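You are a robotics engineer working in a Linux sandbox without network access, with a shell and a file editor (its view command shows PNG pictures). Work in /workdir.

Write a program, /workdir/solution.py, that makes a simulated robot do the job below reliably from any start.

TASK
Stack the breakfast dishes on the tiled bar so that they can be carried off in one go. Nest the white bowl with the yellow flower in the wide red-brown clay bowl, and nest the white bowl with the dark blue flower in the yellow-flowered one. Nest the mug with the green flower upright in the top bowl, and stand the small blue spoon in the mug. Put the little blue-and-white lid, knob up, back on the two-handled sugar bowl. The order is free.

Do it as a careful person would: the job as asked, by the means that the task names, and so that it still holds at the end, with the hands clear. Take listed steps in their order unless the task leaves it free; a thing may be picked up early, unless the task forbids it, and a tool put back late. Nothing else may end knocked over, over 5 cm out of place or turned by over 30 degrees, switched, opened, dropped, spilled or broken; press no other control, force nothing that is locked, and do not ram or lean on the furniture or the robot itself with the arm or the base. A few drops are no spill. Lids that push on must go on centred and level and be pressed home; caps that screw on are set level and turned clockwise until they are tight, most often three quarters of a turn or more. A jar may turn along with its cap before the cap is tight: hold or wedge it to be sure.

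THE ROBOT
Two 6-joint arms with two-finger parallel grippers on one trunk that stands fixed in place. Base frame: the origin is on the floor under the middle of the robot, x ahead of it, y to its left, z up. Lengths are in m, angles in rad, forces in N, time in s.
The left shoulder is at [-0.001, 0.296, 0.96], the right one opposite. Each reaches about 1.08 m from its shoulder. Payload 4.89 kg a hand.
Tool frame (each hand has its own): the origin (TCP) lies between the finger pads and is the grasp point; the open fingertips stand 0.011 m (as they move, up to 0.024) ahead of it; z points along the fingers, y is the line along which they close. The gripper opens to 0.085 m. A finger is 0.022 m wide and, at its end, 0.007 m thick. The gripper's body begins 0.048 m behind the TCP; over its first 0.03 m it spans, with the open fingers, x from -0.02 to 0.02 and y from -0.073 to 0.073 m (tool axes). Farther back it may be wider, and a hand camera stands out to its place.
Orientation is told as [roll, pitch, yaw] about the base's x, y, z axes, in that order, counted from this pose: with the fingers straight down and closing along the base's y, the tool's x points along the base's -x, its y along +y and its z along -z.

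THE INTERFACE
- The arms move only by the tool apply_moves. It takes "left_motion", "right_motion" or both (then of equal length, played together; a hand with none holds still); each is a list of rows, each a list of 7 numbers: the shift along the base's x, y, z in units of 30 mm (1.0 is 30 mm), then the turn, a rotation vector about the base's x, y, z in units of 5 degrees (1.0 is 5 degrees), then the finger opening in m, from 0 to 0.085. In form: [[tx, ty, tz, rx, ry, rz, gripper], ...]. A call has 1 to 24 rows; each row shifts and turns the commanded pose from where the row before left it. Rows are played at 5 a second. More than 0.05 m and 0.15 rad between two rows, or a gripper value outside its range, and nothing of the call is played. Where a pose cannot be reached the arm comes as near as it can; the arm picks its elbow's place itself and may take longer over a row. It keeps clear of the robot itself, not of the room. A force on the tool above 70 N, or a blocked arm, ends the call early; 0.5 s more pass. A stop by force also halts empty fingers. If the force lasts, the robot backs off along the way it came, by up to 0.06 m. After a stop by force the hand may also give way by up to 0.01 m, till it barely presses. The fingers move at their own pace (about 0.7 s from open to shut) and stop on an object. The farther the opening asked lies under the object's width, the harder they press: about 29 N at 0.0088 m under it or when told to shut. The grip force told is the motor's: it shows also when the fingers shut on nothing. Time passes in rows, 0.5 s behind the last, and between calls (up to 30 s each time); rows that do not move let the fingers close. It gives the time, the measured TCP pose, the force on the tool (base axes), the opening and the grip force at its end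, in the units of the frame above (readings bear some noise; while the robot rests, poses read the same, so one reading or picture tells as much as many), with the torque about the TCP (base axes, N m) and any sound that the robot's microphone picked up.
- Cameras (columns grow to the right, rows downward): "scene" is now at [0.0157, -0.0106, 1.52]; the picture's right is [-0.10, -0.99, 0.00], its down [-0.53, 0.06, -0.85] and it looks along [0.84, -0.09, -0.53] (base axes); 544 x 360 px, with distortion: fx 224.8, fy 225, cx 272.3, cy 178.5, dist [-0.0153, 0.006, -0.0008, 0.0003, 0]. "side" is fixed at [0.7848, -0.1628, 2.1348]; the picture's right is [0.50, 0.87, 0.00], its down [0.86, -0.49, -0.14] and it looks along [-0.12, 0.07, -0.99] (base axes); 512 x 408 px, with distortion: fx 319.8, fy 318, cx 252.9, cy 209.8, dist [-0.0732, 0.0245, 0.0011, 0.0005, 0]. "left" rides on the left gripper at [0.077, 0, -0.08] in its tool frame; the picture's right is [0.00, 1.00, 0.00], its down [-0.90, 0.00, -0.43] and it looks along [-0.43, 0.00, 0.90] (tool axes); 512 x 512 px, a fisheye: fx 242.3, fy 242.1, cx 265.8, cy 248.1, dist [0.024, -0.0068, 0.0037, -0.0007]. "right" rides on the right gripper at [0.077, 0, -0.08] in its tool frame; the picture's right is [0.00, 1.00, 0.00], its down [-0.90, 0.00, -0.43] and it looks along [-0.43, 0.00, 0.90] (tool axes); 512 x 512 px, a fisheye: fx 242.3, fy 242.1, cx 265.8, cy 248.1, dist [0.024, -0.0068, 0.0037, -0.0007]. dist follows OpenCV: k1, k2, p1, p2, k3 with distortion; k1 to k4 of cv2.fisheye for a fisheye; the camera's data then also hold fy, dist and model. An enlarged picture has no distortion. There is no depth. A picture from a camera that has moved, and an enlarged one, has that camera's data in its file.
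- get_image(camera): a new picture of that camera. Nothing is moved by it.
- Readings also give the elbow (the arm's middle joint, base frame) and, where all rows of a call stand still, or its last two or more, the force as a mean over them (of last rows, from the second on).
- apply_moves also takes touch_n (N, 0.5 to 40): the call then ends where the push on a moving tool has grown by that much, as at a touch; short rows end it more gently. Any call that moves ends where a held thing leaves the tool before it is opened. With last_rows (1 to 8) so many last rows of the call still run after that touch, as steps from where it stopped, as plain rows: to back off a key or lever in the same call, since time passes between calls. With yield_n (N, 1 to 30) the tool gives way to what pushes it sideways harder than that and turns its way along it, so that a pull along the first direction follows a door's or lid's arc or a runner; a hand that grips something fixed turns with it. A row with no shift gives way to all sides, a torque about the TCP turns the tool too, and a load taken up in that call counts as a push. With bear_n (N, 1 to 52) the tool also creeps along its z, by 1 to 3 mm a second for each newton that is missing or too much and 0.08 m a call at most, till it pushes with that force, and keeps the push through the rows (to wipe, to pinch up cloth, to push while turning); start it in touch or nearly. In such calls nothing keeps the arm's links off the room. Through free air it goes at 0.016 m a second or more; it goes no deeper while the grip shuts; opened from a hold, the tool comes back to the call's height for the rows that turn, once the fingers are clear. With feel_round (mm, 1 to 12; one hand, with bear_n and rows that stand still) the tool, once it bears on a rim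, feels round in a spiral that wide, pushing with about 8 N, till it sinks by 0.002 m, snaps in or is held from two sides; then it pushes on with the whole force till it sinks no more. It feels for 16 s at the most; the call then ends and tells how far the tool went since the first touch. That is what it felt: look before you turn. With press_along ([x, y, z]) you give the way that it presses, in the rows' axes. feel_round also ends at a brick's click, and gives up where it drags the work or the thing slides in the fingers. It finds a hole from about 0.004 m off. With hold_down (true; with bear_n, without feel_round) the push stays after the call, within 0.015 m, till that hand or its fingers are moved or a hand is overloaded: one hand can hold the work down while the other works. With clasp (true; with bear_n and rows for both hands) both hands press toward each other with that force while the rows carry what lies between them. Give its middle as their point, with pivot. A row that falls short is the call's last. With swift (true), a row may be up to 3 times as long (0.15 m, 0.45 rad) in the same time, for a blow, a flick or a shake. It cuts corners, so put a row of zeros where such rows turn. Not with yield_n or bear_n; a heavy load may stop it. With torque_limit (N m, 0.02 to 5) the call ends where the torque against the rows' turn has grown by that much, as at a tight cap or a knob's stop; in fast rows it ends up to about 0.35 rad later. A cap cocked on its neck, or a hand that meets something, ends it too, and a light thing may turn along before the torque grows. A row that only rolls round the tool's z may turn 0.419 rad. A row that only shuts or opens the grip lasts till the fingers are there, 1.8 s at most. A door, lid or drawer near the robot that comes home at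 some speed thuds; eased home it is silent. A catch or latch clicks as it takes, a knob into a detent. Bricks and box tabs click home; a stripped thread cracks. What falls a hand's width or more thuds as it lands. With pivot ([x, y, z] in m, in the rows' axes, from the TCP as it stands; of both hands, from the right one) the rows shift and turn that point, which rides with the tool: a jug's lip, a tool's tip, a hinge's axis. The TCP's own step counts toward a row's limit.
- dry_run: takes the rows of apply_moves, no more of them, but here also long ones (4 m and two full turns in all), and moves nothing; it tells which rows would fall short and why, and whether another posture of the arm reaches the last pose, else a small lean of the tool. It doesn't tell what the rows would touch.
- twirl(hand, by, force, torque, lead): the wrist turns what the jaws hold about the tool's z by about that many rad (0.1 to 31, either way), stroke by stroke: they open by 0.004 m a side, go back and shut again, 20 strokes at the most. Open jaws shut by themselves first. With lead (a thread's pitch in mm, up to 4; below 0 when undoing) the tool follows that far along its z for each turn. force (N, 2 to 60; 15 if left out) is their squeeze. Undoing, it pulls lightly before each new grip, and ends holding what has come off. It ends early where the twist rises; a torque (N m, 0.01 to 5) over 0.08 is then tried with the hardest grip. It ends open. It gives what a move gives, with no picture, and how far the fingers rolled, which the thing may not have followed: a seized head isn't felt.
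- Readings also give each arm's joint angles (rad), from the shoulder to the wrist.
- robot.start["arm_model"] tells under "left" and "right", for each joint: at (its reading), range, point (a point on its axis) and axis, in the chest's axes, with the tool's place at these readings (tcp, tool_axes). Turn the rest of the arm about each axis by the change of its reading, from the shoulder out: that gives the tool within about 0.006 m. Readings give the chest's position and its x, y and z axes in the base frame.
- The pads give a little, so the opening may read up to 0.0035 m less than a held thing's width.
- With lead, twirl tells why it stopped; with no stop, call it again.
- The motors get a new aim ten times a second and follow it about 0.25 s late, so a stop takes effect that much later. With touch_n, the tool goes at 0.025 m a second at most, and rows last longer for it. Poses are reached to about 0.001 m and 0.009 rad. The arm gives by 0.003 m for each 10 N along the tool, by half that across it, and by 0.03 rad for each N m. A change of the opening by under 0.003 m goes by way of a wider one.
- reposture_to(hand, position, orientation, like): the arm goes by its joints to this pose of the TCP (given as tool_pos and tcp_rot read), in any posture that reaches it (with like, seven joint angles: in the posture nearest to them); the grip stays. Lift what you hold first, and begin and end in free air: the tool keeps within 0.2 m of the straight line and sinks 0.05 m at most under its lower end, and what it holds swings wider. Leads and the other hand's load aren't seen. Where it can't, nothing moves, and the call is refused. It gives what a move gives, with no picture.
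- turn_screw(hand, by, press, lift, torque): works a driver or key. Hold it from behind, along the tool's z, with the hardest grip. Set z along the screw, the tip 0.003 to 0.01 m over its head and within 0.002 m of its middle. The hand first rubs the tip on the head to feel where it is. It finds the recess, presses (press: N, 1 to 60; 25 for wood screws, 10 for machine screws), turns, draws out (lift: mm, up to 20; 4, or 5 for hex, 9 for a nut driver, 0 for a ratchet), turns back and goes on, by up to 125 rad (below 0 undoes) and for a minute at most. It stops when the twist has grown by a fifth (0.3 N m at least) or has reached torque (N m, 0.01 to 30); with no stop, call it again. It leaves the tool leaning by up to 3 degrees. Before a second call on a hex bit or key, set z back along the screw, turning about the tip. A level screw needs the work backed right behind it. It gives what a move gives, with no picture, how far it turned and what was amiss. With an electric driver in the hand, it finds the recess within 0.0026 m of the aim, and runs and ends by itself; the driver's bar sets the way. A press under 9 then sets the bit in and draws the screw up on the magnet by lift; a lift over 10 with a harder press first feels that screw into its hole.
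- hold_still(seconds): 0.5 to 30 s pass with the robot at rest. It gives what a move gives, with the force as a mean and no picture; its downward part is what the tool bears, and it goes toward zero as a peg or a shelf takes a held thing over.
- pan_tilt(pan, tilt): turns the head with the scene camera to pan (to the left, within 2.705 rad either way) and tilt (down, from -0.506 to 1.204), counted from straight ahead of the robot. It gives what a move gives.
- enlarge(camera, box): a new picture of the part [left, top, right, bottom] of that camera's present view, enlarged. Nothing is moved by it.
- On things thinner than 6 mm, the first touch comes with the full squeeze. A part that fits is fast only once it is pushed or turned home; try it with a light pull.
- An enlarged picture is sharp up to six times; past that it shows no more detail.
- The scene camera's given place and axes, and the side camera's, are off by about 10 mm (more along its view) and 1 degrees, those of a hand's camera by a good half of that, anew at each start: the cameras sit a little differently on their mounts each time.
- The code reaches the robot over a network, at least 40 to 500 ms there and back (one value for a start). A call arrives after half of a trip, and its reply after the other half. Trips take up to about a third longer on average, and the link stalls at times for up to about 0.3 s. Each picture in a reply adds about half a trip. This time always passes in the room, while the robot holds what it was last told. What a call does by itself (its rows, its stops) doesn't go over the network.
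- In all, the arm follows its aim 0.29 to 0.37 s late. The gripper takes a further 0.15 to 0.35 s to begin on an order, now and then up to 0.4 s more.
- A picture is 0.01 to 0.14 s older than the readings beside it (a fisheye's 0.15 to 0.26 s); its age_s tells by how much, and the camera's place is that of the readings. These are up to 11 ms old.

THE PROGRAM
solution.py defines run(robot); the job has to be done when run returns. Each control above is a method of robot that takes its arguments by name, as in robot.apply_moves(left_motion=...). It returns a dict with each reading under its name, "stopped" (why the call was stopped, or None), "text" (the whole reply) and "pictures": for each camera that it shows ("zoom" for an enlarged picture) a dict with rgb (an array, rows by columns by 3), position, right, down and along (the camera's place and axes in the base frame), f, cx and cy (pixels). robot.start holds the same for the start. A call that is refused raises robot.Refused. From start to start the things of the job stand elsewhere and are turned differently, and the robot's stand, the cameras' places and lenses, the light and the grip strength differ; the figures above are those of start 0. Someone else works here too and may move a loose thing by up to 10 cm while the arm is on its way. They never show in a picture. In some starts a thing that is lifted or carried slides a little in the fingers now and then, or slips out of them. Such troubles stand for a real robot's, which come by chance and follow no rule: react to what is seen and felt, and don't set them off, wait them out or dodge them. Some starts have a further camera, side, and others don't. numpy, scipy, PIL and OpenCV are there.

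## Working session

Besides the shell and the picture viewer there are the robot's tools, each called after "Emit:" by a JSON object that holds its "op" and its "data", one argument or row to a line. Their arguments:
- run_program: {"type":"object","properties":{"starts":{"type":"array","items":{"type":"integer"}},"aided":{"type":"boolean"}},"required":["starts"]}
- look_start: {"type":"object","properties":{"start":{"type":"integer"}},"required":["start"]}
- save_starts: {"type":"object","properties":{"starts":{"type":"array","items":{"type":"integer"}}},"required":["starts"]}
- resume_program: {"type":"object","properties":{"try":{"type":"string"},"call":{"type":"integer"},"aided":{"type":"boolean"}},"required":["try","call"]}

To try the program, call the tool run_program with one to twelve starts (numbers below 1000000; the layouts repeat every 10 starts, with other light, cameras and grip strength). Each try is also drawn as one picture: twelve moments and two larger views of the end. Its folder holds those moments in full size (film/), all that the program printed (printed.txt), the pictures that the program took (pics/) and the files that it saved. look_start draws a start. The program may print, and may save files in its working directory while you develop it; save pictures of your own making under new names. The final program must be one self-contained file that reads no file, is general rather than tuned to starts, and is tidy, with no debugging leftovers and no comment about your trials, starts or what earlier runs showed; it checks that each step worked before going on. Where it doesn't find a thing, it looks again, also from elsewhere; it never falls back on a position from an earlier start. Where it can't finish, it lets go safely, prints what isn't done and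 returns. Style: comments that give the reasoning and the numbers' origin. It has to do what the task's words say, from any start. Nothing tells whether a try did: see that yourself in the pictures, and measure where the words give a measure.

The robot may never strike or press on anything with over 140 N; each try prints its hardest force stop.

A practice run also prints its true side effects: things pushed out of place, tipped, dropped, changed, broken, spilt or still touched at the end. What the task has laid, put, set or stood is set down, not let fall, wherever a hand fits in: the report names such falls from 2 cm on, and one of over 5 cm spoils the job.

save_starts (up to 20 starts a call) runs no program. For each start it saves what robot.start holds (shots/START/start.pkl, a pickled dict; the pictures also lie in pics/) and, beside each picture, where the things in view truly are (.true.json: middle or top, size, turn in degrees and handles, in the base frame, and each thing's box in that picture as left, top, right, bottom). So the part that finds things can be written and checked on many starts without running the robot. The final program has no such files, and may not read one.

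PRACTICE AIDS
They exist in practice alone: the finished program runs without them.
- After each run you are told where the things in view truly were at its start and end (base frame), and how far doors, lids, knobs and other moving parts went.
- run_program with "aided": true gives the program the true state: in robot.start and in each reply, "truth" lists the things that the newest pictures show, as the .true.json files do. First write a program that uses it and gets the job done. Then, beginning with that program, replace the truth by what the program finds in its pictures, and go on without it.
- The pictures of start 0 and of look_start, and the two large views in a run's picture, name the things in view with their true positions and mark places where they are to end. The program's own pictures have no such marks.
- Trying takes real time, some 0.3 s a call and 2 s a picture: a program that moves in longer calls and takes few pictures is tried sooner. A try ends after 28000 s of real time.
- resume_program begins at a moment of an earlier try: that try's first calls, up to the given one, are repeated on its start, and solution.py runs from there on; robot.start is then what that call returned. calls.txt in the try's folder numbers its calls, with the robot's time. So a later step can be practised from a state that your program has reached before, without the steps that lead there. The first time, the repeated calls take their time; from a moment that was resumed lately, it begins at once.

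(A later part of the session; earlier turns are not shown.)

```bash
cd /workdir && ls -la . dev && cat dev/lib0.py && cat dev/calib_sift.py && cat dev/prof.py && cat dev/unwrap.py && cat dev/mont.py && cat lay.py
```

```text
.:
total 40
drwxr-xr-x  7 agent agent 4096 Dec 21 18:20 .
drwxr-xr-x 22 root  root  4096 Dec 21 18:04 ..
drwxr-xr-x  2 agent agent 4096 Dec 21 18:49 dev
-rw-r--r--  1 agent agent  540 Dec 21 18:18 lay.py
drwxr-xr-x  2 agent agent 4096 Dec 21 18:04 pics
drwxr-xr-x  6 agent agent 4096 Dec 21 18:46 runs
drwxr-xr-x 22 agent agent 4096 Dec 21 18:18 shots
-rw-r--r--  1 agent agent 5373 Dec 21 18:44 solution.py
drwxr-xr-x  3 agent agent 4096 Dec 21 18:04 start0

dev:
total 44
drwxr-xr-x 2 agent agent 4096 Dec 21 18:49 .
drwxr-xr-x 7 agent agent 4096 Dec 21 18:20 ..
-rw-r--r-- 1 agent agent 1452 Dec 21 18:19 base0.py
-rw-r--r-- 1 agent agent 3250 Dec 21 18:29 calib_sift.py
-rw-r--r-- 1 agent agent 3307 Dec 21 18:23 lib0.py
-rw-r--r-- 1 agent agent  293 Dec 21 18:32 m0.pkl
-rw-r--r-- 1 agent agent  651 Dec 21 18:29 mont.py
-rw-r--r-- 1 agent agent  982 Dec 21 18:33 ov.py
-rw-r--r-- 1 agent agent 1463 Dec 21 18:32 prof.py
-rw-r--r-- 1 agent agent  434 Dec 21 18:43 show.py
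-rw-r--r-- 1 agent agent 1757 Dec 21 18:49 unwrap.py
import numpy as np, cv2, pickle, time
from scipy.spatial.transform import Rotation as Rot
R0=np.diag([-1.,1.,-1.])
MIR=np.diag([1.,-1.,1.])
def pose(rep,h):
    return np.array(rep[h+'_tool_pos']), Rot.from_euler('xyz',rep[h+'_tcp_rot']).as_matrix()@R0
def orient(az,tilt=0,roll=0):
    return (Rot.from_euler('z',az)*Rot.from_euler('y',-tilt)*Rot.from_euler('z',roll)).as_matrix()@R0
def ik(h,p,R):
    p=np.array(p,float)
    if h=='left': p=MIR@p; R=MIR@R@MIR
    W=p-.242*R[:,2]-np.array([.06,-.42,.96])
    d=np.hypot(W[0],W[1])
    if d<.14: return None
    q1=np.arctan2(W[1],W[0])-np.arcsin(.134/d); rho=np.sqrt(d*d-.134**2)
    M=Rot.from_euler('z',-q1).as_matrix()@R@R0
    phi,a,b=Rot.from_matrix(M).as_euler('YXZ')
    r=rho-.1*np.cos(phi); z=W[2]+.1*np.sin(phi)
    c=(r*r+z*z-.425**2-.392**2)/(2*.425*.392)
    if abs(c)>1: return None
    q4=np.arccos(c); q2=np.arctan2(r,z)-np.arctan2(.392*np.sin(q4),.425+.392*c)
    return np.array([q1,q2,0,q4,q2+q4-phi,np.pi/2-a,-b])
def project(pic,P):
    P=np.asarray(P,float)-pic['position']
    x=P@pic['right']; y=P@pic['down']; z=P@pic['along']
    m=pic.get('model'); 
    if m=='fisheye':
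        r=np.hypot(x,y)+1e-12; t=np.arctan2(r,z); k=pic['dist']; t2=t*t
        s=t*(1+t2*(k[0]+t2*(k[1]+t2*(k[2]+t2*k[3]))))/r
        u,v=x*s,y*s
    else:
        z=np.maximum(z,1e-3); u,v=x/z,y/z
        if m=='radial':
            k=pic['dist']; r2=u*u+v*v; s=1+r2*(k[0]+r2*(k[1]+r2*k[4]))
            u,v=u*s+2*k[2]*u*v+k[3]*(r2+2*u*u), v*s+k[2]*(r2+2*v*v)+2*k[3]*u*v
    return np.stack([pic['f']*u+pic['cx'],pic.get('fy',pic['f'])*v+pic['cy']],-1)
class B:
    def __init__(s,robot):
        s.r=robot; s.rep=robot.start; s.g={'left':.085,'right':.085}; s.log=[]
    def go(s,h,p,R=None,g=None,step=.04,astep=.12,rest=0,**kw):
        p0,Rc=pose(s.rep,h)
        if R is None: R=Rc
        if g is not None: s.g[h]=g
        q=ik(h,p,R)
        if q is None: print('UNREACHABLE',p); return None
        d=np.array(p)-p0; w=Rot.from_matrix(R@Rc.T).as_rotvec()
        n=int(max(1,np.ceil(np.linalg.norm(d)/step),np.ceil(np.linalg.norm(w)/astep)))
        rows=[list(d/n/.03)+list(np.degrees(w)/n/5)+[s.g[h]] for _ in range(n)]+[[0]*6+[s.g[h]]]*rest
        for i in range(0,len(rows),24):
            s.rep=s.r.apply_moves(**{h+'_motion':[[float(x) for x in r] for r in rows[i:i+24]]},**kw)
            if s.rep['stopped']: print('STOP',s.rep['stopped']); break
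        p1,R1=pose(s.rep,h)
        print('go',h,np.round(p,4),'err',np.round(p1-p,4),np.round(Rot.from_matrix(R@R1.T).as_rotvec(),4),'t',s.rep['time'],'F',s.rep[h+'_force'],s.rep.get(h+'_mean force'),s.rep[h+'_ft_torque'],'w',s.rep[h+'_grip_width'],s.rep[h+'_finger_force'],'q',np.round(q,2))
        return s.rep
    def keep(s,name,rep):
        s.log.append((name,rep,s.rep)); pickle.dump(s.log,open('log.pkl','wb'))
    def shot(s,name,cam):
        r=s.r.get_image(camera=cam); s.keep(name,r); return r['pictures'][cam]
    def zoom(s,name,cam,pic,P,rad):
        P=np.array(P); c=project(pic,P); dist=np.linalg.norm(P-pic['position']); k=max(43,pic['f']*rad/dist*1.15)
        H,W=pic['rgb'].shape[:2]
        box=[int(max(0,c[0]-k)),int(max(0,c[1]-k)),int(min(W,c[0]+k)),int(min(H,c[1]+k))]
        r=s.r.enlarge(camera=cam,box=box); s.keep(name,r); return r['pictures']['zoom']
import sys; sys.path.insert(0,'/workdir/dev')
from lib0 import *; from mont import *
from scipy.optimize import least_squares
def axes(p): return np.stack([p['right'],p['down'],p['along']],1)
def corr(p,m):
    q=dict(p); A=axes(p); q['position']=p['position']+A@m[:3]; A=A@Rot.from_rotvec(m[3:6]).as_matrix()
    q['right'],q['down'],q['along']=A.T; return q
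def rays_cam(p,uv):
    u=(uv[...,0]-p['cx'])/p['f']; v=(uv[...,1]-p['cy'])/p.get('fy',p['f'])
    if p.get('model')=='fisheye':
        r=np.hypot(u,v)+1e-12; t=r.copy(); k=p['dist']
        for _ in range(8):
            t2=t*t; t=r/(1+t2*(k[0]+t2*(k[1]+t2*(k[2]+t2*k[3]))))
        return np.stack([u/r*np.sin(t),v/r*np.sin(t),np.cos(t)],-1)
    d=np.stack([u,v,np.ones_like(u)],-1); return d/np.linalg.norm(d,axis=-1,keepdims=True)
def rect(p,z,x0,y0,n,res):
    X,Y=np.meshgrid(x0+res*np.arange(n),y0+res*np.arange(n),indexing='ij')
    uv=project(p,np.stack([X,Y,X*0+z],-1)).astype(np.float32)
    return cv2.remap(p['rgb'],uv[...,0],uv[...,1],cv2.INTER_CUBIC),uv
def calib(pics,off=0.):
    sift=cv2.SIFT_create(contrastThreshold=.015); F=[]
    for p in pics:
        im,uv=rect(p,.96,.3,-.5,1000,.001)
        g=cv2.cvtColor(im,cv2.COLOR_RGB2GRAY); 
        mask=((uv[...,1]<285)&(uv[...,1]>5)&(np.hypot(uv[...,0]-p['cx'],uv[...,1]-p['cy'])<235)).astype(np.uint8)
        k=sift.detect(g,mask)
        for a in k: a.angle=0
        k=list({a.pt:a for a in k}.values())
        k,d=sift.compute(g,k); pt=np.array([a.pt for a in k])-.25
        P=np.c_[.3+.001*pt[:,1],-.5+.001*pt[:,0],np.full(len(pt),.96)]
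        F.append((P,d,project(p,P)+off))
    M=[]
    for i in range(len(pics)):
        for j in range(i):
            D=np.linalg.norm(F[i][1][:,None]-F[j][1][None],axis=2); D[np.linalg.norm(F[i][0][:,None]-F[j][0][None],axis=2)>.05]=1e4
            b=D.argmin(1); s=np.sort(D,1); ok=(s[:,0]<.8*s[:,1])&(s[:,0]<250)&(D.argmin(0)[b]==np.arange(len(b)))
            M.append((i,j,rays_cam(pics[i],F[i][2][ok]),rays_cam(pics[j],F[j][2][b[ok]])))
    def res(m,full=False):
        Q=[corr(p,m) for p in pics]; o=[]; Z=[]
        for i,j,a,b in M:
            a=a@axes(Q[i]).T; b=b@axes(Q[j]).T; t=Q[j]['position']-Q[i]['position']; n=np.cross(a,b); nn=(n*n).sum(1)
            sa=(np.cross(t,b)*n).sum(1)/nn
            t=t/np.linalg.norm(t); e=(n@t)/np.sqrt((np.cross(a,t)**2).sum(1)+(np.cross(b,t)**2).sum(1))
            o.append(e*242); Z.append(Q[i]['position']+sa[:,None]*a)
        if full: return np.concatenate(o),np.concatenate(Z)
        return np.concatenate(o)
    m=np.zeros(6)
    for fs in(3,1,.4): r=least_squares(res,m,loss='cauchy',f_scale=fs,x_scale=.005); m=r.x
    e,Z=res(m,True); C=np.linalg.inv(r.jac.T@r.jac)*.3**2
    print(len(e),np.median(abs(e)),'m',np.round(m*1000,2),'sd',np.round(np.sqrt(np.diag(C))*1000,2))
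    return m,Z[abs(e)<.5]
if __name__=='__main__':
    L=pickle.load(open('runs/003_start0/log.pkl','rb')); out={}
    for h in('right','left'):
        pics=[r['pictures'][h] for n,r,_ in L if n.startswith('c'+h[0])]
        m,Z=calib(pics); out[h]=m
        print(np.histogram(Z[:,2],np.arange(.93,1.0,.003))[0])
        calib(pics[:3]); calib(pics[3:]); calib(pics,.5); calib(pics,-.5)
    pickle.dump(out,open('dev/m0.pkl','wb'))
import sys; sys.path.insert(0,'/workdir/dev')
from calib_sift import *
L=pickle.load(open('runs/003_start0/log.pkl','rb')); m=pickle.load(open('dev/m0.pkl','rb'))
P={}
h='right'
for n,r,_ in L:
    if n=='cl0': h='left'
    if n!='scene': P[n]=corr(list(r['pictures'].values())[0],m[h])
def side(p,c,W,H,res):
    c=np.array(c); d=c-p['position'][:2]; D=np.linalg.norm(d); d/=D; t=np.array([d[1],-d[0]])
    r,z=np.meshgrid(np.arange(-W,W,res),np.arange(H,-.01,-res))
    s=r/D; Q=c+r[...,None]*(t*np.sqrt(1-s*s)[...,None]-d*s[...,None])
    uv=project(p,np.dstack([Q,z+.94])).astype(np.float32); im=cv2.remap(p['rgb'],uv[...,0],uv[...,1],cv2.INTER_CUBIC)
    im=np.clip((im/255.)**.8*290,0,255).astype(np.uint8)
    ov=im.copy()
    for k in range(-12,13):
        x=int(round((k*.01+W)/res)); cv2.line(ov,(x,0),(x,im.shape[0]),(0,255,0),1); cv2.putText(im,str(k*10),(x+2,12),0,.4,(255,255,0))
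        y=int(round((H-k*.01)/res)); cv2.line(ov,(0,y),(im.shape[1],y),(0,255,0),1); cv2.putText(im,str(k*10),(0,y-2),0,.4,(255,255,0))
    print('cam height',p['position'][2]-.94,'dist',D)
    return cv2.addWeighted(im,.7,ov,.3,0)
if __name__=='__main__':
    a=[side(P['Lside'],[.94,-.026],.06,.08,.00015),side(P['Mside'],[.487,.209],.085,.11,.0002),side(P['Uside'],[.922,.153],.075,.11,.0002),side(P['Bside'],[.972,-.276],.09,.08,.0002),side(P['Cside'],[.598,-.053],.105,.08,.00025)]
    mont(a[:4],cols=2,size=850)
    mont(a[4:],cols=1,size=850,out='/tmp/b.png')
import sys; sys.path.insert(0,'/workdir/dev')
from prof import *
for run in('004','005'):
    for n,r,_ in pickle.load(open(f'runs/{run}_start0/log.pkl','rb')):
        c=list(r['pictures'])[0]
        if c in m: P[run+n]=corr(r['pictures'][c],m[c])
PROF=dict(
 W=[(0,16),(36,16),(78.5,57.5),(86,64.8)],
 C=[(0,13.5),(46,13.5),(94.5,50),(104,57)],
 M=[(39.8,94),(37,0)],
 U=[(45,92.5),(49.5,92),(50,80),(52,76),(60.5,54),(56,27),(50,12),(36,0)],
 L=[(0,68),(12,68),(18,61),(9,55),(9,50.5),(20,48),(28,43.5),(36.5,36),(44,23),(47.5,12),(48,6),(48,0)])
def unwrap(p,c,pr,res=.25,n=360):
    pr=np.array(pr,float); s=np.r_[0,np.cumsum(np.linalg.norm(np.diff(pr,axis=0),axis=1))]; t=np.arange(0,s[-1],res)
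    r=np.interp(t,s,pr[:,0])/1e3; z=np.interp(t,s,pr[:,1])/1e3
    a0=np.arctan2(*(p['position'][:2]-c[:2])[::-1]); a=a0+np.linspace(-np.pi,np.pi,n)
    Q=np.dstack([c[0]+r[:,None]*np.cos(a),c[1]+r[:,None]*np.sin(a),.94+c[2]+z[:,None]+0*a])
    uv=project(p,Q).astype(np.float32); im=cv2.remap(p['rgb'],uv[...,0],uv[...,1],cv2.INTER_CUBIC)
    im=cv2.copyMakeBorder(im,0,480-len(im) if len(im)<480 else 0,0,60,0)
    for k in range(0,len(t),20): cv2.line(im,(n-8,k),(n+3,k),(0,255,0)); cv2.putText(im,f'{r[k]*1e3:.1f},{z[k]*1e3:.1f}',(n+3,k+4),0,.3,(255,255,0))
    return im
if __name__=='__main__':
    Y=np.array([.583,-.306,0]);C=np.array([.598,-.053,0]);M=np.array([.487,.209,0]);L=np.array([.94,-.026,0]);U=np.array([.922,.153,0]);BL=np.array([.972,-.276,0])
    it=[('Ytop',Y,'W'),('cr1',Y,'W'),('004Bopenh',BL,'W'),('Ctop',C,'C'),('cl0',C,'C'),('Mside',M,'M'),('005doneh',M,'M'),('Uside',U,'U'),('Utop',U,'U'),('Lside',L,'L'),('004Lopenh',L,'L'),('lU2',L,'L')]
    mont([unwrap(P[n],c,PROF[k]) for n,c,k in it],[i[0] for i in it],cols=4,size=480)
import cv2,numpy as np
def mont(ims,names=None,cols=3,size=512,out='/tmp/a.png'):
    o=[]
    for i,im in enumerate(ims):
        s=size/max(im.shape[:2]); im=cv2.resize(im,None,fx=s,fy=s,interpolation=cv2.INTER_AREA if s<1 else cv2.INTER_CUBIC)
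        if im.ndim==2: im=np.dstack([im]*3)
        c=np.zeros((size,size,3),np.uint8); c[:min(size,im.shape[0]),:min(size,im.shape[1])]=im[:size,:size,::-1]
        if names: cv2.putText(c,str(names[i]),(5,18),0,.55,(0,255,255),1,cv2.LINE_AA)
        o.append(c)
    while len(o)%cols: o.append(np.zeros_like(o[0]))
    cv2.imwrite(out,np.vstack([np.hstack(o[i:i+cols]) for i in range(0,len(o),cols)]))
import pickle,json,glob,numpy as np
for s in range(20):
    st=pickle.load(open(f'shots/{s}/start.pkl','rb'))
    print('==',s,list(st['pictures']),st['left_tool_pos'],st['right_tool_pos'],st['left_tcp_rot'],st['head pan, tilt'],st['chest position'])
    T={}
    for f in glob.glob(f'shots/{s}/pics/*.true.json'):
        for t in json.load(open(f))['things']:
            if 'centre' in t: T[(t['name'],tuple(t['centre']))]=t
    for k in sorted(T): t=T[k]; print('   ',t['name'],t['centre'],t['size'],t['yaw'],t['tilt'],t['foot_top_z'])
```

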